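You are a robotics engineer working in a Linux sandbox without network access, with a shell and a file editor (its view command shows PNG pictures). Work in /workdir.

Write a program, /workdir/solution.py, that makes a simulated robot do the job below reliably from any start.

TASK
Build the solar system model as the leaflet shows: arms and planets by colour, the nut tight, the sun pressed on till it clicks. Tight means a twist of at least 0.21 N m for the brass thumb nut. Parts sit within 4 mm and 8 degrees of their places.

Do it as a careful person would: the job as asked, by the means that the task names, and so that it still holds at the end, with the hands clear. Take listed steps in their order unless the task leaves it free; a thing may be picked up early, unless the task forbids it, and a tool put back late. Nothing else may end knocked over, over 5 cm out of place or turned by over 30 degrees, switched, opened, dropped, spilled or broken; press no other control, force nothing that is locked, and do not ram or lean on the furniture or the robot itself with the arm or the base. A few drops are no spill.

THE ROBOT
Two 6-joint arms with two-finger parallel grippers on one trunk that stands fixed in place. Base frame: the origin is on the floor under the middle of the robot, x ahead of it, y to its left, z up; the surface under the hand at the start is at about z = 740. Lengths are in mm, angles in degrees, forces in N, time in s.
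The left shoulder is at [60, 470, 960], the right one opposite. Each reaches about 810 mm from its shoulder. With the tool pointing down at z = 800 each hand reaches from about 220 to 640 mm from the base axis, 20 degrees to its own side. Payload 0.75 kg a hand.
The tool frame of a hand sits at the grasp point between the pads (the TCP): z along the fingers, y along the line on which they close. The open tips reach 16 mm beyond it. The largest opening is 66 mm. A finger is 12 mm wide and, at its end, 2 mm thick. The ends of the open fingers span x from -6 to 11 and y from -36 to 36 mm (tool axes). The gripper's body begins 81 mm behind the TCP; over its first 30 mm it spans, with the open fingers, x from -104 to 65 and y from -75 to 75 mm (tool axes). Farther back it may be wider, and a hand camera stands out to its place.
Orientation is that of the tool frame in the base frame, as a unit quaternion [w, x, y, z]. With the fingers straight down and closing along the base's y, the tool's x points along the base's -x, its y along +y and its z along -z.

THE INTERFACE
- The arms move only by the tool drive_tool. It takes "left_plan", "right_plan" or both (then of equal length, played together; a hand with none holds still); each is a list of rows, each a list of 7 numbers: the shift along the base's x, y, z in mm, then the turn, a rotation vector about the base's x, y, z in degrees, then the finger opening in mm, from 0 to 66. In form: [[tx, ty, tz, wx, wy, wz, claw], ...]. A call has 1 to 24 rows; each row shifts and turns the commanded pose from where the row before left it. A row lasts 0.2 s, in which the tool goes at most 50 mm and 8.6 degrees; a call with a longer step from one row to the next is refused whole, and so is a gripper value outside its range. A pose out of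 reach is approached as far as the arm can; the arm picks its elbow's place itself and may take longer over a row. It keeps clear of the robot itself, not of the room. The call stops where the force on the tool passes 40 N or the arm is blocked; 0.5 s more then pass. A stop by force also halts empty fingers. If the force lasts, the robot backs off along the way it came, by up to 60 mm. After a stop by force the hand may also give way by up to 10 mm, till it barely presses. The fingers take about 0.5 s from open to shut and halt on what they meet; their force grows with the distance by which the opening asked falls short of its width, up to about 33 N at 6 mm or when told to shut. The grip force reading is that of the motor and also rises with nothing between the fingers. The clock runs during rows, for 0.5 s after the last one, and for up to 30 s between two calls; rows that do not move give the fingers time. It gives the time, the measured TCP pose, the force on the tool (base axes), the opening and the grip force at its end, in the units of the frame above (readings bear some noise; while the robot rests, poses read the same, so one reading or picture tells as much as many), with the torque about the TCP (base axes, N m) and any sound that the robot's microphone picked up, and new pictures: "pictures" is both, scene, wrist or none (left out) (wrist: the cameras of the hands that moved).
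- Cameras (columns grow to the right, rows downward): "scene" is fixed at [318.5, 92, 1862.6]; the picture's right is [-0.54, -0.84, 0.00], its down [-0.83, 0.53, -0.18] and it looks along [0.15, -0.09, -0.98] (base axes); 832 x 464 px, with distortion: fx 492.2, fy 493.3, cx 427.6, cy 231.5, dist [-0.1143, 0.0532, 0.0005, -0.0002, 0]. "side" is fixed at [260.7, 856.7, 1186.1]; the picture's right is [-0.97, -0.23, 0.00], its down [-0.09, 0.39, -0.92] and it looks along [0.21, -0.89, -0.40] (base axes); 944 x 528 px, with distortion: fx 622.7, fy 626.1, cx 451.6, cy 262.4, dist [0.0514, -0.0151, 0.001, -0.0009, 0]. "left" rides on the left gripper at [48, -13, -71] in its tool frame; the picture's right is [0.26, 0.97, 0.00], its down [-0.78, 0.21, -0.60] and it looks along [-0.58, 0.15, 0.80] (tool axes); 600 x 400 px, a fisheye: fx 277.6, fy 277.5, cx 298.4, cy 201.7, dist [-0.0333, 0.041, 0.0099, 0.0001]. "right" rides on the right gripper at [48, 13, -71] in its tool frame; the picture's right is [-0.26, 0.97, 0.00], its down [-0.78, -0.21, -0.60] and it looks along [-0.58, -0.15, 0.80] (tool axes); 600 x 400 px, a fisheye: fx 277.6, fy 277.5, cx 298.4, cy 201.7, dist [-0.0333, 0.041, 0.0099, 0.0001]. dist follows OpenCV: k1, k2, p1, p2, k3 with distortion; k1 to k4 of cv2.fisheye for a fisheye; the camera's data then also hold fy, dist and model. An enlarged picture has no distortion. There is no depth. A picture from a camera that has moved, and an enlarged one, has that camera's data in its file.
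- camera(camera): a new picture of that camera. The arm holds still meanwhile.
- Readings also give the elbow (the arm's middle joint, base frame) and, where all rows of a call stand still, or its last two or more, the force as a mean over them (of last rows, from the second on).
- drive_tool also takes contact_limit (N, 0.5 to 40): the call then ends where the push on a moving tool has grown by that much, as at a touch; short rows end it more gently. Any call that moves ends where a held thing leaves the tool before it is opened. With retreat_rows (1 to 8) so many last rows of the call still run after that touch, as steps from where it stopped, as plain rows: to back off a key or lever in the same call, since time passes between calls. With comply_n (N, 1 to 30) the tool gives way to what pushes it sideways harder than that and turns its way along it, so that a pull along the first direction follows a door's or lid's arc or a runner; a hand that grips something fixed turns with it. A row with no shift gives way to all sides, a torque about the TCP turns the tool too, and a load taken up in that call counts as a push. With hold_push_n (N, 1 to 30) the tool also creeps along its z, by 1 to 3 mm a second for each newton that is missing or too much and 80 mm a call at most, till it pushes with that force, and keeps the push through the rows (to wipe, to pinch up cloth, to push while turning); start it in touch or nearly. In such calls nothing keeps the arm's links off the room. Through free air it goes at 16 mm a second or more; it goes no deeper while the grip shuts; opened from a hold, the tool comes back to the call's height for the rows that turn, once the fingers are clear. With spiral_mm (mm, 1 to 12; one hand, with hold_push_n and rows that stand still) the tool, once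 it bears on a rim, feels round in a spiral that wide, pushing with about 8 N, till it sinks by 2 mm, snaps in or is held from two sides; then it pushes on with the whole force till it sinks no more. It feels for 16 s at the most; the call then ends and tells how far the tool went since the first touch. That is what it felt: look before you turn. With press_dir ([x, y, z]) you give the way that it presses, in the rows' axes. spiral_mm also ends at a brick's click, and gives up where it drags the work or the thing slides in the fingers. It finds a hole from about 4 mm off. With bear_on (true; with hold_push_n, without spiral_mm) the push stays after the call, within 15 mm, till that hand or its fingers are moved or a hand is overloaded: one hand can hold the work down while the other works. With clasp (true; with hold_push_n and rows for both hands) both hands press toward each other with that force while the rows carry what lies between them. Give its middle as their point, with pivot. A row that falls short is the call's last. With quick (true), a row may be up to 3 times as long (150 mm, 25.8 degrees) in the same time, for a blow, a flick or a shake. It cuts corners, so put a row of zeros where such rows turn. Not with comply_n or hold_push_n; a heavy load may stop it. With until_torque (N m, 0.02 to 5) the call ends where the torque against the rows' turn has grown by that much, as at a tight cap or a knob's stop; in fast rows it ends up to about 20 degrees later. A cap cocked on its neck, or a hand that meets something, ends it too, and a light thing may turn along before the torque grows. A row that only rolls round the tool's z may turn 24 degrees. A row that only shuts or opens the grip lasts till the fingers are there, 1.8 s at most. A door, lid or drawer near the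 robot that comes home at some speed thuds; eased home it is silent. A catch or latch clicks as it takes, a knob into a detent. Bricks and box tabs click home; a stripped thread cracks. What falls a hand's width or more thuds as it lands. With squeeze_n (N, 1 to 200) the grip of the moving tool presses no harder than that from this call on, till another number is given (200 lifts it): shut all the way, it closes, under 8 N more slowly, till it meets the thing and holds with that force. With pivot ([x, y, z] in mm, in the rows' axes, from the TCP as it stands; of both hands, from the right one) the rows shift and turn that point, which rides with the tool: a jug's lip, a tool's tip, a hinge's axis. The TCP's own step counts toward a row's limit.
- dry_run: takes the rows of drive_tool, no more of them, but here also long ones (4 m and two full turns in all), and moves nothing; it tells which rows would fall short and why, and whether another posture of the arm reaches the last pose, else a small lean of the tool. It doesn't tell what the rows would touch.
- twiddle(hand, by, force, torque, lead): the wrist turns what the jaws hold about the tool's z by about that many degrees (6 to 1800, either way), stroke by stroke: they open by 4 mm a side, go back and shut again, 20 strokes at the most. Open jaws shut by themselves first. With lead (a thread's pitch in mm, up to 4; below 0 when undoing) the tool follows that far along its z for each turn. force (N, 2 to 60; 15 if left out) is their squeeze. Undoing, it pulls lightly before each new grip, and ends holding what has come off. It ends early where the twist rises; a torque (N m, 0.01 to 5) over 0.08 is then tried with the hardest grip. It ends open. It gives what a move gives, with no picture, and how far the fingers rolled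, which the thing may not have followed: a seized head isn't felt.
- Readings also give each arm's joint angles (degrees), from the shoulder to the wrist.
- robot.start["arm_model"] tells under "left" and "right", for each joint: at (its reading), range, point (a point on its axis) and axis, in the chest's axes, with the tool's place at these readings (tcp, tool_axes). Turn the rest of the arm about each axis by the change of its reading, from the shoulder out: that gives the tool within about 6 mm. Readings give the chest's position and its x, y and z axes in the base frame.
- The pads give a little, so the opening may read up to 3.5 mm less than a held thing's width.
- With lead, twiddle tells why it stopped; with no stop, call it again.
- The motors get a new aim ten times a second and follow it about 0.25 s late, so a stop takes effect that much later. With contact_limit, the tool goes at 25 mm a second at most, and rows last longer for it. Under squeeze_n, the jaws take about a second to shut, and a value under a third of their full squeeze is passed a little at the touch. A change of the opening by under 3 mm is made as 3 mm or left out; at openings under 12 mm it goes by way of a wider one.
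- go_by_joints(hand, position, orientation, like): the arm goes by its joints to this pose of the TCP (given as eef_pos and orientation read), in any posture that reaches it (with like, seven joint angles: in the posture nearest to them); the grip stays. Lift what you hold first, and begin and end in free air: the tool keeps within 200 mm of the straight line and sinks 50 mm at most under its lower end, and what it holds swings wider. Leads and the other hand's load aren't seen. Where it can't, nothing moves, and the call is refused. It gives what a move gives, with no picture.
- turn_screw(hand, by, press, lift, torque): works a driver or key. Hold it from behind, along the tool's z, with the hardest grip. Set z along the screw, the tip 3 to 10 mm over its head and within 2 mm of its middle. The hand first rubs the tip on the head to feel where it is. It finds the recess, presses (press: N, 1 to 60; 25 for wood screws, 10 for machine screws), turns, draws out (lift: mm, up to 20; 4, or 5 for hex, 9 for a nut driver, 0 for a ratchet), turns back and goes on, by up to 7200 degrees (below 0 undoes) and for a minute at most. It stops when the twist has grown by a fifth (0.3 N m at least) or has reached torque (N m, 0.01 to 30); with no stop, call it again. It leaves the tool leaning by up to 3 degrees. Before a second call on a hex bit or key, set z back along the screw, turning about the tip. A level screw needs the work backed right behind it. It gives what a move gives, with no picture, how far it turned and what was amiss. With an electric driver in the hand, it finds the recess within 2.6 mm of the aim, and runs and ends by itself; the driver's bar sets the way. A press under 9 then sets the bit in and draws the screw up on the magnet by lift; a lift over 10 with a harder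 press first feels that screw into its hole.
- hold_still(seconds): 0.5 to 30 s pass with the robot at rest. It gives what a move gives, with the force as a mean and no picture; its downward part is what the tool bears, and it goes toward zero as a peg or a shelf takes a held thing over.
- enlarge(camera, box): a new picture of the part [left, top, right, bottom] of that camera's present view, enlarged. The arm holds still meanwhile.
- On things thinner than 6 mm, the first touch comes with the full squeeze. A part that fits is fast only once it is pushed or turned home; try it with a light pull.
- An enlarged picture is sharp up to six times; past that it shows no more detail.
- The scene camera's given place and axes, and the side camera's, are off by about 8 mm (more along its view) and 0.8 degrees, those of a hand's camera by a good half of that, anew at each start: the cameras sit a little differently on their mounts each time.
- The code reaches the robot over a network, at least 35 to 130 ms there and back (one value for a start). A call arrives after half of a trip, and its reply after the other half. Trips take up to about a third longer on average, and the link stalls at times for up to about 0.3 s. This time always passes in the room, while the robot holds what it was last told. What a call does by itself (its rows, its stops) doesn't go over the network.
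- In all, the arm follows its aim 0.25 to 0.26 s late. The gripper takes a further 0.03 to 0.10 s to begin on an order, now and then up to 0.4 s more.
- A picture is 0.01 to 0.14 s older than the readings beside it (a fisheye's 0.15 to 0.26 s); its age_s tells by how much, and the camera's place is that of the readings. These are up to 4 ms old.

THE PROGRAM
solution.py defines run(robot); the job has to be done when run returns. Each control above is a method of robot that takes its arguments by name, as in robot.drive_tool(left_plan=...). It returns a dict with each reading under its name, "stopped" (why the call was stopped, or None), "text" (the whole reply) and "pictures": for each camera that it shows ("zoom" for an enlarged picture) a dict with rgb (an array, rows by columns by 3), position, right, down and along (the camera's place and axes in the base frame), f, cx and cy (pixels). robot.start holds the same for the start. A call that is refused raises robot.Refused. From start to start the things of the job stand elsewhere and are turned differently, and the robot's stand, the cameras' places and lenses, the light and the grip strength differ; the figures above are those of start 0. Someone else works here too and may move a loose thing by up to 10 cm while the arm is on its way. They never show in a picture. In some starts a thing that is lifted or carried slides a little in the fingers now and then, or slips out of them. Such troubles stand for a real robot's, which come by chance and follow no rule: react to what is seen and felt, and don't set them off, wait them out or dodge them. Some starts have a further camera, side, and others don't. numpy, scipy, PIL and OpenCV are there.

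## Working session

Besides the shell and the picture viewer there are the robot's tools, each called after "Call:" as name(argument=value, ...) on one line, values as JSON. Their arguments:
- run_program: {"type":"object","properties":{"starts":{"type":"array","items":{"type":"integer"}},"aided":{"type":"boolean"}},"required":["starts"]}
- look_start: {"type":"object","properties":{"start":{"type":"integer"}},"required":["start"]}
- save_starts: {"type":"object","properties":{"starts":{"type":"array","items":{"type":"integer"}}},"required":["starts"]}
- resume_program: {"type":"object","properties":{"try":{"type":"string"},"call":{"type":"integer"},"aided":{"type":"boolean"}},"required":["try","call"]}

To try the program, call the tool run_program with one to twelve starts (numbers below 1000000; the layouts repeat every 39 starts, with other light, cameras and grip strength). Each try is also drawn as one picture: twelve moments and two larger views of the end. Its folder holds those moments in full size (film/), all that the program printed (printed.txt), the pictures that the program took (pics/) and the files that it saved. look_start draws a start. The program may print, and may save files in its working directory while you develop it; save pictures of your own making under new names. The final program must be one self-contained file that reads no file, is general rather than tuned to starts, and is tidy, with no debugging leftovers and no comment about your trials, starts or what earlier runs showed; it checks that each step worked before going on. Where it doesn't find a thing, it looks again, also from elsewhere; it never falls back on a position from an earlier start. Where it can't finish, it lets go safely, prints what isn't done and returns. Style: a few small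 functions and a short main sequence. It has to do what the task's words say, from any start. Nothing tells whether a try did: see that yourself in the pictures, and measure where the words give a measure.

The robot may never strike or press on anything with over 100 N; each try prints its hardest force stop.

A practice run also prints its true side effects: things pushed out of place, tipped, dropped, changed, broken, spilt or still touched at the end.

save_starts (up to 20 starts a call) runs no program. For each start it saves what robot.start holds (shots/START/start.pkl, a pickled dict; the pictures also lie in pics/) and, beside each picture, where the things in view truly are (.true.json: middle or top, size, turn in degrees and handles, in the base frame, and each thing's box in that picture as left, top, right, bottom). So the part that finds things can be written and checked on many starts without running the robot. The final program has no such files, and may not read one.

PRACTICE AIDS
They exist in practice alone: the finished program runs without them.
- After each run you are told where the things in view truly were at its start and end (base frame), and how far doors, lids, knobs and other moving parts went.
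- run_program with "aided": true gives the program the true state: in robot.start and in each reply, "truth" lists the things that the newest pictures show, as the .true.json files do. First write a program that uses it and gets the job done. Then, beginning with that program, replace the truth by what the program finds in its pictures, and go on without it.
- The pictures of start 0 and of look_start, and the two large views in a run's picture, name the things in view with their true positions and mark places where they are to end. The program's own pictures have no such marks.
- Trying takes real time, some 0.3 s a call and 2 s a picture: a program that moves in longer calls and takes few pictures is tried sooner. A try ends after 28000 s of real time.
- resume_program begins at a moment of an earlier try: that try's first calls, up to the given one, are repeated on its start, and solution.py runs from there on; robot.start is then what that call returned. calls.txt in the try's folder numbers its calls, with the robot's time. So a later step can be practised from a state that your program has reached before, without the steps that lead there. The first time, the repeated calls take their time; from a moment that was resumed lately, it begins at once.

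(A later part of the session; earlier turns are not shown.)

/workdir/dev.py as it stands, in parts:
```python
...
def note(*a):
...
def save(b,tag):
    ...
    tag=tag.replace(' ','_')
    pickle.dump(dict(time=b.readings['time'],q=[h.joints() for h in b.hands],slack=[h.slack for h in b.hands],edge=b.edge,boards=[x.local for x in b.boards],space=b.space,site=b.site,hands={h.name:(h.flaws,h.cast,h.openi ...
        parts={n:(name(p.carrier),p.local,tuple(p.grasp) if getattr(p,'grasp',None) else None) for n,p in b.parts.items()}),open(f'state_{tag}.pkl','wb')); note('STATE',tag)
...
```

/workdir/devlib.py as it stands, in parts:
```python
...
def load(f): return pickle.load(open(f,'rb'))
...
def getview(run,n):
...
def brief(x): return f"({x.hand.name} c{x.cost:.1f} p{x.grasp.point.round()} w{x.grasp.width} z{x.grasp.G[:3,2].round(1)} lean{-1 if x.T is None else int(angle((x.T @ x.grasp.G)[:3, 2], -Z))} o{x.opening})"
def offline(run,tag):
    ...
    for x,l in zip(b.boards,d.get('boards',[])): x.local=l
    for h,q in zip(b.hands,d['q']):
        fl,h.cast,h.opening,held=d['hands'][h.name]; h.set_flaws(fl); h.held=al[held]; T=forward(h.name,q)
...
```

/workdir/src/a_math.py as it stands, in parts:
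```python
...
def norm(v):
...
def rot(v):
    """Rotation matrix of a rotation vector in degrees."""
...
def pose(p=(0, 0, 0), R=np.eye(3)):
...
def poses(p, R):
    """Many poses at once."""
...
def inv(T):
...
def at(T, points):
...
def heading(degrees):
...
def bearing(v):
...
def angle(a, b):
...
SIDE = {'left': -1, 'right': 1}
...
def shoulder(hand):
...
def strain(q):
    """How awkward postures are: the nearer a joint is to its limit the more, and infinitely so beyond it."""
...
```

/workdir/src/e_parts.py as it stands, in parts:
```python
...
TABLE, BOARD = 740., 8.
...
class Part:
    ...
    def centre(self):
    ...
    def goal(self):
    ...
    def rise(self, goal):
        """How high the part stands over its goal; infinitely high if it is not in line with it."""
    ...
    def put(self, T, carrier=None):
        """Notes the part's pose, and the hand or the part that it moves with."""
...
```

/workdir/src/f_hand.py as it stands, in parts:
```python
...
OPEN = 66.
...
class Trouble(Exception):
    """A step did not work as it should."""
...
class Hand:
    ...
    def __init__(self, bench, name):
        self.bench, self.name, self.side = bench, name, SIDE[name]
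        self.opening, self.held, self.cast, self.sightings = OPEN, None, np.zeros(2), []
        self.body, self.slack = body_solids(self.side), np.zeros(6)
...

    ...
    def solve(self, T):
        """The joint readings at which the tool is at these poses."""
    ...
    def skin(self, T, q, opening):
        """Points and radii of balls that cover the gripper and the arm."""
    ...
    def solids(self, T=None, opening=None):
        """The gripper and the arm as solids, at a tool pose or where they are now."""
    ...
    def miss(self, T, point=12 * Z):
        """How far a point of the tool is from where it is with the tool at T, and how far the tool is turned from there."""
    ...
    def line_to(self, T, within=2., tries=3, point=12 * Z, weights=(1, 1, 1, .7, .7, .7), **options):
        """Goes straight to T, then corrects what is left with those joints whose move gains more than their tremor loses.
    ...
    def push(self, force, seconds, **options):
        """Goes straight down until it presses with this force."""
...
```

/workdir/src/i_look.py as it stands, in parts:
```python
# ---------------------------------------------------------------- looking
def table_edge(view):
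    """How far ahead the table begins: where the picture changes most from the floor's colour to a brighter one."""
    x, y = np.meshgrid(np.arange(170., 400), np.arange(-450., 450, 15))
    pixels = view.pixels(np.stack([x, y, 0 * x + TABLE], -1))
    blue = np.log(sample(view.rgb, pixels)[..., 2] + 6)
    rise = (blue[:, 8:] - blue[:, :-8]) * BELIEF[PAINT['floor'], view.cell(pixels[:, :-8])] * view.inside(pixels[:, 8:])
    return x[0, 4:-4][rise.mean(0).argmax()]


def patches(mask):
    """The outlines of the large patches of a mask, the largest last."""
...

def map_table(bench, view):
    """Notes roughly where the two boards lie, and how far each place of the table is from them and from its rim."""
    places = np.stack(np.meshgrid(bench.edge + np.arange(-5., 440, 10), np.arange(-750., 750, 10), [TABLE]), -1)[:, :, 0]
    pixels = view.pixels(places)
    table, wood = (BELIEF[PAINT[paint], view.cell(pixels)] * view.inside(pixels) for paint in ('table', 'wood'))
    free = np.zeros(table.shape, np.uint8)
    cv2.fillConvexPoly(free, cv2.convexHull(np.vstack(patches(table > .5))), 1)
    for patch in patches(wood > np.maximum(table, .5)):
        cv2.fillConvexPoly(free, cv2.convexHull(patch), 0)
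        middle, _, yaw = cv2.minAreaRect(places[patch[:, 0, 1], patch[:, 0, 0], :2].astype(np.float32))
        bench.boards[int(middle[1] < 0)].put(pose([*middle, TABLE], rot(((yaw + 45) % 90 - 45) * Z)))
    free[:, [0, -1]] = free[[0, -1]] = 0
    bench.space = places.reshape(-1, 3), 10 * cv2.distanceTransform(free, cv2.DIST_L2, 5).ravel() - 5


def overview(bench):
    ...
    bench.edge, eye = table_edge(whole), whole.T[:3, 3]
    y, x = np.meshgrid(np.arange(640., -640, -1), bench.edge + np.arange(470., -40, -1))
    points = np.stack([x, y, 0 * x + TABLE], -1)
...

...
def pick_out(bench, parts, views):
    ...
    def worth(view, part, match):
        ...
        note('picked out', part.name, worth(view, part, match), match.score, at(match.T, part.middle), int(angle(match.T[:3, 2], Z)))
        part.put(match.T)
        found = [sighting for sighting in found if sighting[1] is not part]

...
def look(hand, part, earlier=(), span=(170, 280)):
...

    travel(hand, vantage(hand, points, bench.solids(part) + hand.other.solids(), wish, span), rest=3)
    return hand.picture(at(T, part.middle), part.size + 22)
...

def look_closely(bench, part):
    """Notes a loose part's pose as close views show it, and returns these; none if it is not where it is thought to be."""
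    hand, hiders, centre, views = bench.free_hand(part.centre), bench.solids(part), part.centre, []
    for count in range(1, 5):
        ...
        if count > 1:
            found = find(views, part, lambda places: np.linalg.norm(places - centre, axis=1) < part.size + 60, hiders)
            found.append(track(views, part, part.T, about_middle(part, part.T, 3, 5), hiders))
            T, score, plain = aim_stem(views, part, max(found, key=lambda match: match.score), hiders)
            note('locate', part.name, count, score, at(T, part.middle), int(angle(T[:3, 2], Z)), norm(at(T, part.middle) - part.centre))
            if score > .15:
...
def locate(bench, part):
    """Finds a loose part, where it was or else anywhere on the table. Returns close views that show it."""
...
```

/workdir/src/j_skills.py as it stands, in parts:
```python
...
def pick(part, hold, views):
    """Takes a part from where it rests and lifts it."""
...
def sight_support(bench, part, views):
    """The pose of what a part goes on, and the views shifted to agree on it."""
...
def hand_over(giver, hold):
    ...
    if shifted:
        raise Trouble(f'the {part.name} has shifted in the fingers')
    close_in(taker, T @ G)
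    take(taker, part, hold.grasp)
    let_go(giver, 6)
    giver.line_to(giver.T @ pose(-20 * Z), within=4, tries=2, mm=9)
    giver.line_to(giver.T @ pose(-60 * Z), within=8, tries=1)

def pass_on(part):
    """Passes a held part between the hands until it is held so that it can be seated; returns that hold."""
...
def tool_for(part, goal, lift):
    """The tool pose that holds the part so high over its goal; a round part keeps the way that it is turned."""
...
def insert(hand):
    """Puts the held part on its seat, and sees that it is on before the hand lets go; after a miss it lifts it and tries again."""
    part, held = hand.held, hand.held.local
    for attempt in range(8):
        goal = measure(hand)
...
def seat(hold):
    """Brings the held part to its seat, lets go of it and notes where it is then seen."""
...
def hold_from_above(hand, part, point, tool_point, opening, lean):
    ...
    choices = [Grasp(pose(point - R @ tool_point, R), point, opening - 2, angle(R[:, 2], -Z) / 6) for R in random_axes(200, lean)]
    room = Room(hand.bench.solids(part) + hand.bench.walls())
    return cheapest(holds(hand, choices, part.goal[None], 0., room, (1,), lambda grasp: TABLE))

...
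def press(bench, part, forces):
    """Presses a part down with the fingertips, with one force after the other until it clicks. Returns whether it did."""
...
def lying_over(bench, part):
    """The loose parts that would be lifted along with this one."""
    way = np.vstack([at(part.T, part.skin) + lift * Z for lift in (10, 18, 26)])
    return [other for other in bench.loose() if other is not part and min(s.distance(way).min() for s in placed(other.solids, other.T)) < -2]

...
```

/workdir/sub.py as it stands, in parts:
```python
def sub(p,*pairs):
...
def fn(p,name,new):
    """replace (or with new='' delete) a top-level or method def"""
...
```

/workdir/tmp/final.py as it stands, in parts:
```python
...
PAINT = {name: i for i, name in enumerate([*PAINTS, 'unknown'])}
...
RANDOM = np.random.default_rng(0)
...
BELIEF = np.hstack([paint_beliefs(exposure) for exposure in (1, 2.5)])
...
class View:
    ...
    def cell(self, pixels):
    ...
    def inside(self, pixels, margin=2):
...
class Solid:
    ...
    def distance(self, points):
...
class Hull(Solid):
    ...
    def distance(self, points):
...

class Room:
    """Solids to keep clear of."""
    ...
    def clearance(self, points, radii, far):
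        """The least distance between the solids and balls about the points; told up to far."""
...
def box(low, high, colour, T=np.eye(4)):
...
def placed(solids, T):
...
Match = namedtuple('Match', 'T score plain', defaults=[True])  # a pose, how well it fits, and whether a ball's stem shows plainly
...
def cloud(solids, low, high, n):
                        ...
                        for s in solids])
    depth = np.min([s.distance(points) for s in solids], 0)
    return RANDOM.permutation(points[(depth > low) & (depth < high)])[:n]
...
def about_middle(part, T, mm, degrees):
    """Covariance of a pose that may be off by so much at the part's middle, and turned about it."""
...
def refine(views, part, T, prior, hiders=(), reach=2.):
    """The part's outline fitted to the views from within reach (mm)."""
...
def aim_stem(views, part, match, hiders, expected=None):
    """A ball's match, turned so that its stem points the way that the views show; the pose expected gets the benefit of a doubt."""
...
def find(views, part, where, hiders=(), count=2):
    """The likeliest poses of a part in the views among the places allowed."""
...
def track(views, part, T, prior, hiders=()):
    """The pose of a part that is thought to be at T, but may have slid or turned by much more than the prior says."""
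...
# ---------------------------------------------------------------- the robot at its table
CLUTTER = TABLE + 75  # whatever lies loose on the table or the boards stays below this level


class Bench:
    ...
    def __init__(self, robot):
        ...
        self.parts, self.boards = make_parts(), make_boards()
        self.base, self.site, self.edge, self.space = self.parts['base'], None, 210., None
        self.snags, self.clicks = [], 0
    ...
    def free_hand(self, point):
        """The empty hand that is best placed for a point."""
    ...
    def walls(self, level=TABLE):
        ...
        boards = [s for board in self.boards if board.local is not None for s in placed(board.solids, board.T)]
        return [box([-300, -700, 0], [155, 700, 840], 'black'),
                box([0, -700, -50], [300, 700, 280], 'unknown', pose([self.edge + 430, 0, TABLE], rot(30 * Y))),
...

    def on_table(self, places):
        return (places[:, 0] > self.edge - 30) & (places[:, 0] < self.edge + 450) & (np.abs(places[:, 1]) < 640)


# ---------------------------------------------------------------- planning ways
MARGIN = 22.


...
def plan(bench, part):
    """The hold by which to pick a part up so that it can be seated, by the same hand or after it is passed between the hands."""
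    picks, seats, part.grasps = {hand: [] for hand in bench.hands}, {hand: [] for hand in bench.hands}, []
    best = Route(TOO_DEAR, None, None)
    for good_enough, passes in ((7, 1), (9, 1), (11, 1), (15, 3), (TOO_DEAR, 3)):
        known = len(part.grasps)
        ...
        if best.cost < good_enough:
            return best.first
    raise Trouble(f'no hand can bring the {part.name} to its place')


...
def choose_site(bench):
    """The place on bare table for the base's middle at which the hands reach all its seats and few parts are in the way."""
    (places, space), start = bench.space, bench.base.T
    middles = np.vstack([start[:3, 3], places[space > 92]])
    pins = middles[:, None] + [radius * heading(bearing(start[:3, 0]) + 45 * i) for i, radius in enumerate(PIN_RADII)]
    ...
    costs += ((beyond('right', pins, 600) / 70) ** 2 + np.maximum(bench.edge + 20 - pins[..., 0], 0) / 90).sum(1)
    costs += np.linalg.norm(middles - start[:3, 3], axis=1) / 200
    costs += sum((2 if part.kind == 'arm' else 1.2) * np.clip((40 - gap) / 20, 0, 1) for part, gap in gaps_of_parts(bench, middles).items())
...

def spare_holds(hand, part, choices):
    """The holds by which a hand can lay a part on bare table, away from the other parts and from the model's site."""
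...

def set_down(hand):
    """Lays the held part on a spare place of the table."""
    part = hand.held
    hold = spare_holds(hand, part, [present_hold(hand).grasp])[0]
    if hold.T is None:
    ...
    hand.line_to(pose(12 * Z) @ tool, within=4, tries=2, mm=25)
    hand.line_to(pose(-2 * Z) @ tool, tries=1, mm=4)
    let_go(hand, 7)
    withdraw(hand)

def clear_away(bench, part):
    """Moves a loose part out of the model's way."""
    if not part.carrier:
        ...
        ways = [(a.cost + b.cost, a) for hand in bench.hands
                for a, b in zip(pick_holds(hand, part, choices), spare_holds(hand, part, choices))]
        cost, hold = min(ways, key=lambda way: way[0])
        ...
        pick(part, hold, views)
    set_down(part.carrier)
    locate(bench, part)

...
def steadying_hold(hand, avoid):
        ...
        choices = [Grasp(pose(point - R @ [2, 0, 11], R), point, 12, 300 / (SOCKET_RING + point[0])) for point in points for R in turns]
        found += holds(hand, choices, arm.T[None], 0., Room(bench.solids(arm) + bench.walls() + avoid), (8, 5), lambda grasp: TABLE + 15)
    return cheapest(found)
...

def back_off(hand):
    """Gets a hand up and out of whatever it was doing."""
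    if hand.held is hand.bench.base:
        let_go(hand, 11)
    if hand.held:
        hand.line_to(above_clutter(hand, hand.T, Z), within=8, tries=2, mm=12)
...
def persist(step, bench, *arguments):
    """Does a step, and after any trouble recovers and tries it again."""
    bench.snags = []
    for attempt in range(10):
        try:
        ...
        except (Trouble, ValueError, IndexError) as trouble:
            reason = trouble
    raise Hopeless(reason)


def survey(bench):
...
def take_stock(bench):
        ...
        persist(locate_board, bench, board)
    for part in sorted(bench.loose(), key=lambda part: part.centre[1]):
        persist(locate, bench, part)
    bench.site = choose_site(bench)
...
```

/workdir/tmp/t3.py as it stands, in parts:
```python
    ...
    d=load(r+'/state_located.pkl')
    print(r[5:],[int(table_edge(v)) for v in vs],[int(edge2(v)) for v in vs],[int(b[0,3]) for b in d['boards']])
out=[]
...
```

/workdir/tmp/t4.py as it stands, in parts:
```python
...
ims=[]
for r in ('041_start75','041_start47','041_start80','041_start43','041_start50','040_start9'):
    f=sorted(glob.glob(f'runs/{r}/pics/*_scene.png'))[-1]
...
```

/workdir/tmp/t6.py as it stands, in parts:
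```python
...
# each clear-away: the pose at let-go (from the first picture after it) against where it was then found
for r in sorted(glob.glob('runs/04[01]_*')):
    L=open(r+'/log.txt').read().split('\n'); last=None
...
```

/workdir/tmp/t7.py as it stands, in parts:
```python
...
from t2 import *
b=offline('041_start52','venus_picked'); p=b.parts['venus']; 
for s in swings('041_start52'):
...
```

```bash
cd /workdir && cp -r src src_bak_0100 && cat sub.py && cat > tmp/e1.py <<'EOF'
from sub import *
fn('i_','table_edge','''def table_edge(view):
    """How far ahead the table begins: where the floor's colour ends."""
    x, y = np.meshgrid(np.arange(STAND, 420), np.arange(-450., 450, 15))
    floor = BELIEF[PAINT['floor'], view.cell(view.pixels(np.stack([x, y, 0 * x + TABLE], -1)))].sum(0)
    return x[0, (floor - floor.max() / 4).cumsum().argmax()]
''')
sub('g_',"CLUTTER = TABLE + 75  # whatever lies loose on the table or the boards stays below this level\n",
 "CLUTTER = TABLE + 75  # whatever lies loose on the table or the boards stays below this level\nSTAND = 178.  # the robot's stand reaches so far ahead\n",
 "box([-300, -700, 0], [155, 700, 840], 'black')","box([-300, -700, 0], [STAND, 700, 836], 'black')",
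 "self.base, self.site, self.edge, self.space = self.parts['base'], None, 210., None",
 "self.base, self.site, self.edge, self.places, self.rim = self.parts['base'], None, 210., None, None",
 '''    def on_table(self, places):
        return (places[:, 0] > self.edge - 30) & (places[:, 0] < self.edge + 450) & (np.abs(places[:, 1]) < 640)''',
 '''    def on_table(self, places):
        return (places[:, 0] > self.edge - 30) & (places[:, 0] < self.edge + 450) & (np.abs(places[:, 1]) < 640)

    def off_boards(self):
        """How far each place of the table lies outside the boards' outlines."""
        outside = [np.abs(at(inv(board.T), self.places)[:, :2]) - board.solids[0].half[:2] for board in self.boards]
        return np.max(outside, 2).min(0)''')
fn('i_','map_table','''def map_table(bench, view):
    """Notes roughly where the two boards lie, and how far each place of the table is from its rim."""
    places = np.stack(np.meshgrid(bench.edge + np.arange(-5., 440, 10), np.arange(-750., 750, 10), [TABLE]), -1)[:, :, 0]
    pixels = view.pixels(places)
    table, wood = (BELIEF[PAINT[paint], view.cell(pixels)] * view.inside(pixels) for paint in ('table', 'wood'))
    for patch in patches(wood > np.maximum(table, .5)):
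        middle, _, yaw = cv2.minAreaRect(places[patch[:, 0, 1], patch[:, 0, 0], :2].astype(np.float32))
        bench.boards[int(middle[1] < 0)].put(pose([*middle, TABLE], rot(((yaw + 45) % 90 - 45) * Z)))
    if any(board.local is None for board in bench.boards):
        raise Trouble('a board is not to be seen from above')
    top = cv2.fillConvexPoly(np.zeros(table.shape, np.uint8), cv2.convexHull(np.vstack(patches(table > .5))), 1)
    top[:, [0, -1]] = top[[0, -1]] = 0
    bench.places, bench.rim = places.reshape(-1, 3), 10 * cv2.distanceTransform(top, cv2.DIST_L2, 5).ravel() - 5
''')
sub('i_',"bench.edge + np.arange(470., -40, -1))","np.arange(bench.edge + 470, STAND - 30, -1))",
 '''        part.put(match.T)
        found = [sighting''','''        if len(parts) == 1 or worth(view, part, match) > .1:
            part.put(match.T)
        found = [sighting''',
 "bench.solids(part) + hand.other.solids(), wish, span)","bench.solids(part) + bench.walls()[:1] + hand.other.solids(), wish, span)",
 '''def look_closely(bench, part):''','''def outdone(bench, part, T, views):
    """Whether another part is known to be where this one seems to be, and suits the views better."""
    for other in bench.loose() + bench.model():
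        if other is not part and np.mean(distances(placed(other.solids, other.T), at(T, part.core)) < 0) > .25:
            ours, theirs = (refine(views, each, place, about_middle(each, place, 2, 3), bench.solids(part, other)).score
                            for each, place in ((part, T), (other, other.T)))
            note('contest', part.name, ours, other.name, theirs)
            if theirs > ours:
                return True
    return False


def sight_loose(bench, part, views, centre):
    """The best match in close views for a part that lies near a centre, stands where it is thought to be or is on its seat."""
    hiders, guesses = bench.solids(part), [part.T] + [part.goal for on in bench.model() if on is part.on]
    found = find(views, part, lambda places: np.linalg.norm(places - centre, axis=1) < part.size + 60, hiders)
    found += [track(views, part, T, about_middle(part, T, 3, 5), hiders) for T in guesses if norm(at(T, part.middle) - centre) < 120]
    for match in sorted(found, key=lambda match: -match.score):
        if not outdone(bench, part, match.T, views):
            return aim_stem(views, part, match, hiders)
    return Match(part.T, 0.)


def look_closely(bench, part):''',
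 "hand, hiders, centre, views = bench.free_hand(part.centre), bench.solids(part), part.centre, []","hand, centre, views = bench.free_hand(part.centre), part.centre, []",
 '''            found = find(views, part, lambda places: np.linalg.norm(places - centre, axis=1) < part.size + 60, hiders)
            found.append(track(views, part, part.T, about_middle(part, part.T, 3, 5), hiders))
            T, score, plain = aim_stem(views, part, max(found, key=lambda match: match.score), hiders)
''','''            T, score, plain = sight_loose(bench, part, views, centre)
''')
sub('b_vision','class Room:','''def distances(solids, points):
    """How far each point is from the nearest of the solids; less than zero inside one."""
    return np.min([s.distance(points) for s in solids], 0)


class Room:''')
sub('d_',"depth = np.min([s.distance(points) for s in solids], 0)","depth = distances(solids, points)")
sub('j_',"min(s.distance(way).min() for s in placed(other.solids, other.T)) < -2]","distances(placed(other.solids, other.T), way).min() < -2]",
 "room = Room(hand.bench.solids(part) + hand.bench.walls())\n    return cheapest(holds(hand, choices, part.goal[None]","room = Room(hand.bench.solids(part) + hand.bench.walls() + hand.bench.snags)\n    return cheapest(holds(hand, choices, part.goal[None]",
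 '''            raise Trouble(f'the {part.name} has shifted in the fingers')
        if go_down''','''            raise Trouble(f'the {part.name} has shifted in the fingers')
        tool = tool_for(part, goal, 0)
        note('leeway', leeway(hand, room, tool, hand.solve(tool), part.grasp.width + 6))
        if leeway(hand, room, tool, hand.solve(tool), part.grasp.width + 6) < -1.5:
            raise Trouble(f'the {hand.name} hand has no room to seat the {part.name}')
        if go_down''',
 "part, held = hand.held, hand.held.local\n","part, held, room = hand.held, hand.held.local, Room(hand.bench.solids(hand.held) + hand.bench.walls())\n")
fn('j_','install','''def fetch(bench, part, views):
    """Picks a loose part up so that it can be seated; if no hand can, it is first laid where both get at it."""
    for other in lying_over(bench, part):
        clear_away(bench, other)
        views = locate(bench, part)
    hold = plan(bench, part)
    if hold is None:
        clear_away(bench, part, bench.hands)
        raise Trouble(f'no hand can bring the {part.name} to its place')
    pick(part, hold, views)
    save(bench, part.name + ' picked')


def install(bench, part):
    """Gets a part from wherever it is on to its seat. A ball that rests with its middle over its pin can only be on that pin."""
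    if not part.carrier:
        views = locate(bench, part)
        if norm((part.T - part.goal)[:3, 3]) < 25 and part.on is not bench.base:
            with contextlib.suppress(Trouble):
                sight_support(bench, part, views)
        if part.stemmed and norm((part.T - part.goal)[:3, 3]) < 7:
            part.put(pose(part.centre))
        if part.rise(part.goal) > part.stroke - 5:
            fetch(bench, part, views)
        elif part.rise(part.goal) > part.proud + 2.5 and part.crown:
            press(bench, part, (6,) if part.kind == 'ring' else (6, 12))
            locate(bench, part)
    if part.carrier:
        seat(pass_on(part))
    if part.rise(part.goal) > part.proud + 2.5:
        raise Trouble(f'the {part.name} does not sit in its place')
    part.put(part.goal @ pose(part.rise(part.goal) * bool(part.proud) * Z), part.on)
''')
fn('h_','holds','''def leeway(hand, room, T, q, opening):
    """How far the hand keeps from the room's solids at a tool pose, and on its way back from there along the fingers."""
    points, radii = hand.skin(T, q, opening)
    return min(room.clearance(points - back * T[:3, 2], radii, 8) for back in (0, 15, 40, 70))


def holds(hand, choices, places, extra, room, plays, floor):
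    """For each grasp, the hold at the best of the part's places at which the hand gets to it and away again.
    extra is the cost of each place, plays are the gaps beside the part to try, floor gives the fingers' lowest level.
    A tool pose costs more where the hand has lately failed in a like one."""
    tools = places[None] @ np.array([grasp.G for grasp in choices])[:, None]
    q = hand.solve(tools)
    costs = strain(q) + strain(hand.solve(pose(80 * Z) @ tools)) + strain(hand.solve(tools @ pose(-90 * Z)))
    costs = costs / 3 + extra + (angle(tools[..., :3, 2], -Z) / 45) ** 2
    costs += sum(np.exp(-(((tools - T) * [1.6, 1.6, 1.6, .01]) ** 2).sum((2, 3))) for T in hand.failures)
    found = []
    for grasp, cost, tool, joints in zip(choices, costs, tools, q):
        best = Hold(np.inf, hand, grasp, None, None)
        for k, play in product(np.argsort(cost + RANDOM.random(len(cost)) / 4)[:3 + 60 // len(choices)], plays):
            opening, tight = min(grasp.width + 2 * play, OPEN), .12 * (plays[0] - play)
            if cost[k] + tight < best.cost - .2:
                points, radii = hand.skin(tool[k], joints[k], opening)
                spare = (points[:, 2] - 2 * np.minimum(radii, 10)).min() - floor(grasp)
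                gap = leeway(hand, room, tool[k], joints[k], opening) if spare > .3 else 0
                total = cost[k] + tight + 3 / max(gap, .1) + .5 / (max(spare, 0) + .5) + grasp.cost
                best = Hold(total, hand, grasp, places[k], opening) if gap > .8 and total < best.cost else best
        found.append(best)
    return found
''')
sub('f_',"self.opening, self.held, self.cast, self.sightings = OPEN, None, np.zeros(2), []","self.opening, self.held, self.cast, self.sightings, self.failures = OPEN, None, np.zeros(2), [], []")
sub('h_','''    """The hold by which to pick a part up so that it can be seated, by the same hand or after it is passed between the hands."""''',
 '''    """The hold by which to pick a part up so that it can be seated, by the same hand or after it is passed between them; or None."""''',
 "((7, 1), (9, 1), (11, 1), (15, 3), (TOO_DEAR, 3))","((7, 1), (9, 1), (11, 1), (16, 3))",
 '''            return best.first
    raise Trouble(f'no hand can bring the {part.name} to its place')
''','''            return best.first
''')
sub('l_',"Room(bench.solids(arm) + bench.walls() + avoid)","Room(bench.solids(arm) + bench.walls() + bench.snags + avoid)")
sub('k_','''    (places, space), start = bench.space, bench.base.T
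    middles = np.vstack([start[:3, 3], places[space > 92]])''','''    start = bench.base.T
    middles = np.vstack([start[:3, 3], bench.places[np.minimum(bench.rim, bench.off_boards()) > 92]])''',
 '''    costs += np.linalg.norm(middles - start''','''    costs += ((beyond('right', pins[:, :3], 570) / 25) ** 2).sum(1) + (np.maximum(STAND + 65 - pins[..., 0].min(1), 0) / 15) ** 2
    costs += np.linalg.norm(middles - start''')
fn('k_','spare_holds','''def spare_holds(hand, part, choices, takers=()):
    """The holds by which a hand can lay a part on the table or a board, away from the other parts and from the model's site,
    and in reach of the takers. A ball, which may roll, is kept far from the table's rim."""
    bench, places, off_boards = hand.bench, hand.bench.places, hand.bench.off_boards()
    others = np.vstack([at(other.T, other.skin[:40]) for other in bench.loose() + bench.model() if other is not part])
    gaps = [np.min([bench.rim, np.abs(off_boards), distances(bench.walls(TABLE + BOARD), places + 12 * Z)], 0) + 15,
            gap_to_site(places, bench.base.T, bench.site[None])[0] - 15, cdist(places[:, :2], others[:, :2]).min(1) - 10]
    costs = np.exp((35 + part.size - np.min(gaps, 0)) / 15) + np.exp((70 + 60 * part.stemmed - bench.rim) / 30)
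    costs += sum(np.exp((np.linalg.norm(places - shoulder(each.name), axis=1) - 650) / 40) for each in {hand, *takers})
    spots = np.argsort(costs)[(100 * RANDOM.random(150) ** 4).astype(int)]
    R = Rotation.from_rotvec(RANDOM.uniform(0, 2 * np.pi, (150, 1)) * Z).as_matrix() @ RANDOM.choice([*part.rests, part.T[:3, :3]], 150)
    heights = BOARD * (off_boards[spots] < 0) - (R @ part.skin.T)[:, 2].min(1)
    lying = poses(places[spots] - R @ part.middle * [1, 1, 0] + heights[:, None] * Z, R)
    return holds(hand, choices, lying, costs[spots], Room(bench.solids(part) + bench.walls()), (7,), lambda grasp: TABLE - 4)
''')
sub('k_','''def set_down(hand):
    """Lays the held part on a spare place of the table."""''','''def set_down(hand, takers=()):
    """Lays the held part down at a spare place."""''',
 "spare_holds(hand, part, [present_hold(hand).grasp])[0]","spare_holds(hand, part, [present_hold(hand).grasp], takers)[0]",
 '''    hand.line_to(pose(-2 * Z) @ tool, tries=1, mm=4)
''','''    hand.line_to(tool, tries=1, mm=4)
    hand.push(1, 1)
    note('set down', part.name, part.centre, int(angle(part.T[:3, 2], Z)), hand.miss(tool))
''',
 '''def clear_away(bench, part):
    """Moves a loose part out of the model's way."""''','''def clear_away(bench, part, takers=()):
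    """Moves a loose part out of the model's way, to where the takers reach it."""''',
 "spare_holds(hand, part, choices))]","spare_holds(hand, part, choices, takers))]",
 "    set_down(part.carrier)\n","    set_down(part.carrier, takers)\n")
sub('m_','''        back_off(hand)
    if bench.site is not None:''','''        back_off(hand)
    for hand in bench.hands * 2 * any(hand.held for hand in bench.hands):
        with contextlib.suppress(Trouble):
            park(hand)
    if bench.site is not None:''',
 '''    bench.snags = []
    for attempt''','''    bench.snags, bench.hands[0].failures, bench.hands[1].failures = [], [], []
    for attempt''',
 '''            reason = trouble
''','''            reason = trouble
            for hand in bench.hands:
                hand.failures.append(hand.T)
''',
 '''    for part in sorted(bench.loose(), key=lambda part: part.centre[1]):
        persist(locate, bench, part)''','''    for part in sorted(bench.loose(), key=lambda part: part.centre[1]) + [part for part in bench.parts.values() if part.local is None]:
        persist(locate, bench, part)''')
EOF
PYTHONPATH=. python3 tmp/e1.py; head -20 src/a_math.py; grep -n "space" src/*.py dev.py devlib.py | cut -c1-120
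```

```text
def sub(p,*pairs):
    p='/workdir/'+p if '.' in p else __import__('glob').glob(f'/workdir/src/{p}*')[0]
    s=open(p).read()
    for a,b in zip(pairs[::2],pairs[1::2]):
        assert s.count(a)==1,(p,a,s.count(a))
        s=s.replace(a,b)
    open(p,'w').write(s)
def fn(p,name,new):
    """replace (or with new='' delete) a top-level or method def"""
    import re
    p='/workdir/'+p if '.' in p else __import__('glob').glob(f'/workdir/src/{p}*')[0]
    L=open(p).read().split('\n'); i=[k for k,l in enumerate(L) if re.match(r'\s*(def|class) '+name+r'\b',l)]
    assert len(i)==1,(p,name,i); i=i[0]; ind=len(L[i])-len(L[i].lstrip()); j=i+1
    while j<len(L) and (not L[j].strip() or len(L[j])-len(L[j].lstrip())>ind): j+=1
    if new:
        while not L[j-1].strip(): j-=1
    L[i:j]=new.strip('\n').split('\n') if new else []
    open(p,'w').write('\n'.join(L).rstrip('\n')+'\n')
import contextlib
import copy
from collections import namedtuple

import cv2
import numpy as np
from scipy.linalg import block_diag
from scipy.ndimage import gaussian_filter
from scipy.spatial import ConvexHull
from scipy.spatial.distance import cdist
from scipy.spatial.transform import Rotation

# ---------------------------------------------------------------- geometry
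X, Y, Z = np.eye(3)


def unit(v):
    v = np.asarray(v, float)
    return v / np.maximum(np.linalg.norm(v, axis=-1, keepdims=True), 1e-9)

src/b_colour.py:33:    """For each paint and each cell of the colour space: the belief that a pixel shows that paint, wh
src/b_vision.py:37:        table = np.tan(np.linspace(0, 1.45, 400))
src/b_vision.py:132:            t = np.linspace(0, 2 * np.pi, int(np.clip(6.3 * radius / step, 10, 90)), endpoint=False)
src/d_find.py:5:WAYS = unit([(np.sqrt(1 - z * z) * np.cos(2.4 * i), np.sqrt(1 - z * z) * np.sin(2.4 * i), z) for i, z in
src/d_find.py:80:        grid = np.stack(np.meshgrid(*np.linspace(low, high, 60).T), -1).reshape(-1, 2)
src/d_find.py:102:    return np.geomspace(first, 3, 3 + int(first / 6)).round()
src/f_hand.py:19:    return np.array([(x, y, z) for z, x0, x1, y0, y1 in ends for x in np.linspace(x0, x1, across) for y
src/f_hand.py:31:    grid = np.stack(np.meshgrid(*[np.linspace(-1, 1, int(h / 7) + 2) for h in solid.half]), -1).reshape
src/f_hand.py:51:        finger, body = finger_points(24 - np.geomspace(8, 97, 14), 5), np.vstack([lattice(s) for s in s
src/f_hand.py:99:        arm = [np.linspace(top, elbow, 7)[2:], np.linspace(elbow, wrist, 8)[1:]]
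src/f_hand.py:150:            fine = [forward(self.name, x) for x in np.linspace(q, goal, 7)]
src/f_hand.py:153:            way, q = way + list(np.linspace(q, goal, n + 1)[1:]), goal
src/f_hand.py:156:        aims = aims[:2] + [x for a, b in zip(aims[1:], aims[2:]) for x in np.linspace(a, b, 2 + self.t
src/h_plan.py:19:        way += list(np.linspace(a, b, int(np.abs(b - a) @ [10, 10, 8, 3, 3, 2] / 35) + 2)[1:])
src/h_plan.py:196:    return [ranked[i - 1] for i in np.unique(np.geomspace(1, len(ranked) + .5, count).astype(int))] if
src/j_skills.py:8:    return next((pose(k * way) @ T for k in np.linspace(length, 25, 8) if strain(hand.solve(pose(k * w
src/k_site.py:93:    stations = poses(np.linspace(start[:3, 3], bench.site, 12), [start[:3, :3]] * 12)
dev.py:48:    pickle.dump(dict(time=b.readings['time'],q=[h.joints() for h in b.hands],slack=[h.slack for h in b.hands],
dev.py:51:    d=pickle.load(open(f,'rb')); b.edge=d['edge']; b.space=d.get('space'); b.site=d.get('site'); al={**b.parts
devlib.py:30:    b.edge=d['edge']; b.space=d.get('space'); b.site=d.get('site'); al={**b.parts,**{h.name:h for h in b.ha
```

```bash
cd /workdir && diff -rq src src_bak_0100; grep -n "def outdone\|def leeway\|def fetch\|def off_boards\|product" src/*.py | cut -c1-100
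```

```text
Files src/b_vision.py and src_bak_0100/b_vision.py differ
Files src/d_find.py and src_bak_0100/d_find.py differ
Files src/f_hand.py and src_bak_0100/f_hand.py differ
Files src/g_bench.py and src_bak_0100/g_bench.py differ
Files src/h_plan.py and src_bak_0100/h_plan.py differ
Files src/i_look.py and src_bak_0100/i_look.py differ
Files src/j_skills.py and src_bak_0100/j_skills.py differ
Files src/k_site.py and src_bak_0100/k_site.py differ
Files src/l_nut.py and src_bak_0100/l_nut.py differ
Files src/m_main.py and src_bak_0100/m_main.py differ
src/g_bench.py:68:    def off_boards(self):
src/h_plan.py:103:def leeway(hand, room, T, q, opening):
src/h_plan.py:121:        for k, play in product(np.argsort(cost + RANDOM.random(len(cost)) / 4)[:3 
src/i_look.py:184:def outdone(bench, part, T, views):
src/j_skills.py:311:def fetch(bench, part, views):
```

```bash
cd /workdir && cat > tmp/e1.py <<'EOF'
from sub import *
sub('a_',"from collections import namedtuple\n","from collections import namedtuple\nfrom itertools import product\n")
sub('dev.py',"space=b.space,","places=b.places,rim=b.rim,","b.space=d.get('space');","b.places=d.get('places'); b.rim=d.get('rim');")
sub('devlib.py',"b.space=d.get('space');","b.places=d.get('places'); b.rim=d.get('rim');",
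"    for h,q in zip(b.hands,d['q']):","""    if b.places is None and tag!='survey':
        keepb=[x.local for x in b.boards]; n=[int(l.split()[4]) for l in open(f'/workdir/runs/{run}/log.txt') if 'scene' in l][1]; map_table(b,getview(run,n))
        for x,l in zip(b.boards,keepb): x.local=l
    for h,q in zip(b.hands,d['q']):""")
EOF
PYTHONPATH=. python3 tmp/e1.py; cat > tmp/t5.py <<'EOF'
from devlib import *
import devlib
ims=[]
for r in sorted(glob.glob('runs/04[01]_*')):
    run=r[5:]
    if '80' in run: continue
    b=offline(run,'located'); old=load(r+'/state_mars_arm.pkl')['site']
    devlib.note=lambda *a:None
    b.site=choose_site(b); yaw=bearing(b.base.T[:3,0])
    pins=b.site+[radius * heading(yaw + 45 * i) for i, radius in enumerate(PIN_RADII)]
    d=np.linalg.norm((pins-shoulder('right'))[:,:2],axis=1)
    way=in_the_way(b); out=[]
    for p in way:
        ch=grasps(b.hands[0],p)[:150]
        ways=[(x.cost+y.cost,x,y) for h in b.hands for x,y in zip(pick_holds(h,p,ch),spare_holds(h,p,ch))]
        c,x,y=min(ways,key=lambda w:w[0])
        if y.T is None: out.append((p.name,'NONE')); continue
        p.put(y.T); out.append((p.name,round(c,1),p.centre.round().astype(int).tolist(),int(angle(y.T[:3,2],Z)),int(b.rim[cdist(b.places,p.centre[None]).argmin()])))
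    print(run[4:],int(b.edge),int(yaw),old[:2],b.site[:2],'inner',int(d[:3].max()),'minx',int(pins[:,0].min()),*out)
EOF
./py tmp/t5.py | sed 's/np.float64//g'
```

```text
start36 256 95 [351. -50.] [351. -50.] inner 567 minx 253 ('mars', (4.7), [531, 170, 766], 0, 155) ('saturn', (7.6), [471, 210, 774], 0, 215) ('neptune', (5.2), [491, -460, 771], 0, 95) ('sun', 'NONE')
start39 285 -168 [380. -50.] [380. -50.] inner 476 minx 235
start40 278 -81 [393. -50.] [393. -90.] inner 583 minx 236 ('mars', (2.7), [533, -190, 766], 0, 175) ('saturn', (7.0), [373, -540, 774], 0, 95)
start41 329 -156 [ 424. -100.] [ 424. -100.] inner 491 minx 261
start42 266 -172 [362. -30.] [371. -20.] inner 501 minx 232 ('mars', (3.6), [481, -200, 774], 0, 215)
start46 273 -139 [368. -50.] [408. -60.] inner 531 minx 234 ('mars', (3.8), [548, -330, 774], 0, 155)
start51 279 -61 [374. -40.] [374. -80.] inner 592 minx 235 ('neptune', (3.3), [564, -340, 779], 0, 145)
start55 275 51 [370. -30.] [370. -60.] inner 585 minx 259 ('mars', (2.2), [410, -480, 766], 0, 135) ('saturn', (5.2), [500, -470, 774], 0, 128) ('neptune', (4.3), [590, -460, 771], 0, 115) ('sun', (8.8), [570, -220, 776], 58, 135)
start59 278 11 [373. -80.] [373. -80.] inner 584 minx 249 ('mars', (4.1), [493, -360, 774], 0, 215)
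start9 216 158 [310. -60.] [321. -60.] inner 477 minx 243 ('saturn', (6.7), [521, -160, 774], 0, 125) ('neptune', (5.0), [451, 140, 771], 0, 195)
start43 284 13 [379. -90.] [379. -90.] inner 580 minx 256 ('mars', (4.3), [559, -280, 774], 0, 155) ('saturn', (7.2), [429, 280, 768], 67, 145)
start44 280 150 [375. -60.] [375. -60.] inner 511 minx 293 ('mercury', (inf), [505, 170, 764], 0, 205) ('mars', (3.1), [435, -330, 774], 0, 155) ('saturn', (7.0), [525, -460, 761], 67, 105) ('neptune', (4.9), [435, -460, 771], 0, 105)
start45 277 -178 [372. -60.] [372. -50.] inner 481 minx 245 ('earth arm', (4.6), [432, 460, 753], 85, 75)
start47 216 57 [320. -30.] [351. -50.] inner 582 minx 242 ('saturn', (7.4), [401, -530, 774], 0, 105) ('neptune', (4.2), [431, -360, 779], 0, 215)
start49 274 20 [379. -20.] [369. -40.] inner 613 minx 251 ('mars', (2.1), [529, -470, 766], 0, 142) ('saturn', (4.6), [429, -470, 774], 0, 122) ('neptune', (3.7), [409, 250, 779], 0, 135)
start50 271 96 [369. -70.] [366. -70.] inner 557 minx 268 ('saturn', (6.4), [546, -220, 761], 67, 155) ('neptune', (inf), [386, 220, 779], 0, 115)
start52 224 -31 [359. -30.] [379. -90.] inner 593 minx 240 ('mars', (4.6), [509, -510, 766], 0, 105) ('saturn', (5.2), [369, 110, 761], 67, 145) ('neptune', (4.8), [529, -160, 771], 0, 125)Traceback (most recent call last):
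  File "/workdir/tmp/t5.py", line 7, in <module>
    b=offline(run,'located'); old=load(r+'/state_mars_arm.pkl')['site']
                                  ~~~~^^^^^^^^^^^^^^^^^^^^^^^^^
  File "/workdir/devlib.py", line 12, in load
    def load(f): return pickle.load(open(f,'rb'))
                                    ~~~~^^^^^^^^
FileNotFoundError: [Errno 2] No such file or directory: 'runs/041_start75/state_mars_arm.pkl'
```

```bash
cd /workdir && cat > tmp/e1.py <<'EOF'
from sub import *
sub('k_','''    costs += sum(np.exp((np.linalg.norm(places - shoulder(each.name), axis=1) - 650) / 40) for each in {hand, *takers})
''','''    far = {name: np.exp((np.linalg.norm(places - shoulder(name), axis=1) - 650) / 40) for name in SIDE}
    costs += sum(far[each.name] for each in {hand, *takers}) + np.minimum(far['right'], 2 * PASSING)
''')
EOF
PYTHONPATH=. python3 tmp/e1.py; cat > tmp/t5.py <<'EOF'
from devlib import *
import devlib
for run in ('040_start36','041_start44','041_start50','041_start52','041_start75','041_start43'):
    b=offline(run,'located')
    devlib.note=lambda *a:None
    b.site=choose_site(b); out=[]
    for p in in_the_way(b):
        t=time.time(); ch=grasps(b.hands[0],p)
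        ways=[(x.cost+y.cost,x,y) for h in b.hands for x,y in zip(pick_holds(h,p,ch),spare_holds(h,p,ch))]
        c,x,y=min(ways,key=lambda w:w[0]); n=[sum(w[i].cost<np.inf for w in ways) for i in (1,2)]
        if c==np.inf: out.append((p.name,'NONE',n)); continue
        p.put(y.T); out.append((p.name,round(c,1),n,p.centre.round().astype(int).tolist(),int(angle(y.T[:3,2],Z)),int(b.rim[cdist(b.places,p.centre[None]).argmin()]),int(time.time()-t)))
    print(run[4:],b.site[:2],*out)
for run,tag,nm in (('041_start47','venus','mercury'),('041_start49','earth','venus'),('041_start52','earth','venus')):
    b=offline(run,tag); p=b.parts[nm]; t=time.time(); h=plan(b,p); print(run,h and brief(h),time.time()-t)
    ch=grasps(b.hands[0],p)[:600]
    ways=[(x.cost+y.cost,x,y) for h in b.hands for x,y in zip(pick_holds(h,p,ch),spare_holds(h,p,ch,b.hands))]
    c,x,y=min(ways,key=lambda w:w[0]); print(c,brief(x),brief(y)); p.put(y.T); print(p.centre,angle(y.T[:3,2],Z)); devlib.note=print; plan(b,p); devlib.note=lambda *a:None
EOF
./py tmp/t5.py | sed 's/np.float64//g'
```

```text
start36 [351. -50.] ('mars', (4.7), [np.int64(320), np.int64(941)], [481, -450, 766], 0, 105, 7) ('saturn', (7.6), [np.int64(15), np.int64(200)], [381, -460, 774], 0, 95, 1) ('neptune', (5.4), [np.int64(446), np.int64(991)], [561, -450, 771], 0, 105, 7) ('sun', (14.0), [np.int64(4), np.int64(1006)], [581, -110, 768], 58, 105, 5)
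start44 [375. -60.] ('mercury', 'NONE', [0, np.int64(994)]) ('mars', (3.1), [np.int64(333), np.int64(953)], [445, -330, 774], 0, 165, 6) ('saturn', (7.1), [np.int64(25), np.int64(220)], [445, -470, 761], 67, 95, 1) ('neptune', (4.6), [np.int64(369), np.int64(978)], [435, -250, 779], 0, 155, 7)
start50 [366. -70.] ('saturn', (6.4), [np.int64(35), np.int64(270)], [546, -220, 774], 0, 155, 1) ('neptune', 'NONE', [np.int64(1), np.int64(984)])
start52 [379. -90.] ('mars', (4.5), [np.int64(358), np.int64(963)], [499, -510, 766], 0, 105, 6) ('saturn', (6.7), [np.int64(32), np.int64(241)], [409, -520, 761], 67, 95, 1) ('neptune', (5.1), [np.int64(348), np.int64(1010)], [529, -160, 771], 0, 125, 7)
start75 [368. -50.] ('mars', (3.6), [np.int64(308), np.int64(957)], [538, -470, 766], 0, 114, 6) ('saturn', (6.7), [np.int64(18), np.int64(205)], [438, -470, 774], 0, 105, 1) ('neptune', (5.2), [np.int64(441), np.int64(976)], [568, -290, 779], 0, 135, 7) ('sun', (8.8), [np.int64(4), np.int64(1027)], [618, -500, 768], 64, 85, 5)
start43 [379. -90.] ('mars', (4.4), [np.int64(412), np.int64(959)], [559, -280, 774], 0, 155, 7) ('saturn', (8.4), [np.int64(32), np.int64(244)], [569, -370, 782], 0, 145, 1)
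041_start47 None 57.76000642776489
18.200175954647165 (right c1.3 p[0. 0. 0.] w18 z[ 0.   0.4 -0.9] lean24 o36) (right c16.9 p[0. 0. 0.] w18 z[ 0.   0.4 -0.9] lean24 o32)
[281.   130.   764.39] 0.0
PLAN mercury 619 1.0245131677503323 (left c0.5 p[0. 0. 0.] w18 z[ 0.1 -0.  -1. ] lean3 o36) (left c0.5 p[0. 0. 0.] w18 z[ 0.1 -0.  -1. ] lean3 o28)
041_start49 (right c1.2 p[0. 0. 0.] w24 z[ 0.1 -0.3 -1. ] lean16 o42) 35.16141438484192
16.931057908072376 (right c1.0 p[0. 0. 0.] w24 z[ 0.4 -0.2 -0.9] lean24 o42) (right c15.9 p[0. 0. 0.] w24 z[ 0.4 -0.2 -0.9] lean24 o38)
[539.   -20.   767.42] 0.6628194253168
PLAN venus 616 3.7925129412033343 (left c2.5 p[0. 0. 0.] w24 z[-0.6 -0.3 -0.8] lean38 o42) (left c1.4 p[0. 0. 0.] w24 z[-0.6 -0.3 -0.8] lean39 o34)
041_start52 (right c1.1 p[0. 0. 0.] w24 z[-0.   0.3 -1. ] lean13 o42) 11.510901689529419
14.218243814951498 (right c0.8 p[0. 0. 0.] w24 z[ 0.2 -0.3 -0.9] lean23 o42) (right c13.4 p[0. 0. 0.] w24 z[ 0.2 -0.3 -0.9] lean23 o38)
[518.   -30.   767.39] 0.0
PLAN venus 615 3.3861995813246333 (left c2.4 p[0. 0. 0.] w24 z[-0.5  0.1 -0.8] lean32 o42) (left c1.3 p[0. 0. 0.] w24 z[-0.5  0.1 -0.8] lean32 o34)
```

```bash
cd /workdir && cat > tmp/t5.py <<'EOF'
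from devlib import *
import devlib
for run,nm in (('041_start44','mercury'),('041_start50','neptune')):
    b=offline(run,'located'); p=b.parts[nm]; print(run,p.centre,angle(p.T[:3,2],Z),[(o.name,int(distances(placed(o.solids,o.T),p.centre[None])[0])) for o in b.parts.values() if o is not p and norm(o.centre-p.centre)<130],[distances(placed(x.solids[1:],x.T),p.centre[None]).round() for x in b.boards],[distances(placed(x.solids[:1],x.T),p.centre[None]).round() for x in b.boards])
    for k in range(3):
        ch=grasps(b.hands[0],p,more=True)[-600:]
        print([sum(x.cost<np.inf for x in pick_holds(h,p,ch)) for h in b.hands])
    print(at(p.T,p.skin)[:,2].min())
EOF
./py tmp/t5.py | sed 's/np.float64//g;s/np.int64//g'; grep -h "locate mercury [0-9]\|gap .* 18 " runs/041_start44/log.txt | head -8;  grep -h "locate neptune [0-9]\|gap .* 31" runs/041_start50/log.txt | head -5
```

```text
041_start44 [480.81  37.36 757.55] 49.912758309552146 [('base', 0)] [array([193.]), array([235.])] [array([182.]), array([193.])]
[0, 0]
[0, 0]
[0, 0]
737.453912842192
041_start50 [ 559.08 -122.29  755.2 ] 73.92089294470333 [('base', 38)] [array([261.]), array([183.])] [array([250.]), array([139.])]
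[0, (1)]
[0, 0]
[0, (1)]
741.1733684107774
[723 c205 t495] locate mercury 2 0.02 [240.  490.2 762.5] 86 44.59
[752 c218 t513] locate mercury 2 0.01 [265.6 478.1 779.8] 29 2.89
[782 c230 t530] locate mercury 2 0.18 [476.1  -7.2 755.8] 52 53.07
[793 c233 t538] locate mercury 3 0.20 [479.7  38.5 757.3] 46 45.94
[805 c235 t545] locate mercury 4 0.22 [480.8  37.4 757.5] 49 1.64
[880 c254 t597] locate mercury 2 0.12 [481.1  39.2 755.9] 56 2.49
[893 c256 t604] locate mercury 3 0.12 [480.4  39.4 756.7] 55 2.24
[908 c259 t615] locate mercury 4 0.13 [480.1  38.4 756.2] 50 1.89
[852 c252 t580] locate neptune 2 0.60 [ 559.1 -122.3  755.2] 73 3.16
[1116 c333 t779] locate neptune 2 0.59 [ 559.5 -121.8  754.8] 72 0.77
[1149 c342 t800] locate neptune 2 0.61 [ 559.5 -121.8  755. ] 72 0.18
[1189 c353 t825] gap 29.10 31.00 [-1.8 -1.1  0.2 -2.  -0.6 -0.6]
[1238 c367 t853] locate neptune 2 0.64 [ 601.2 -579.8  753.7] 71 1.42
```

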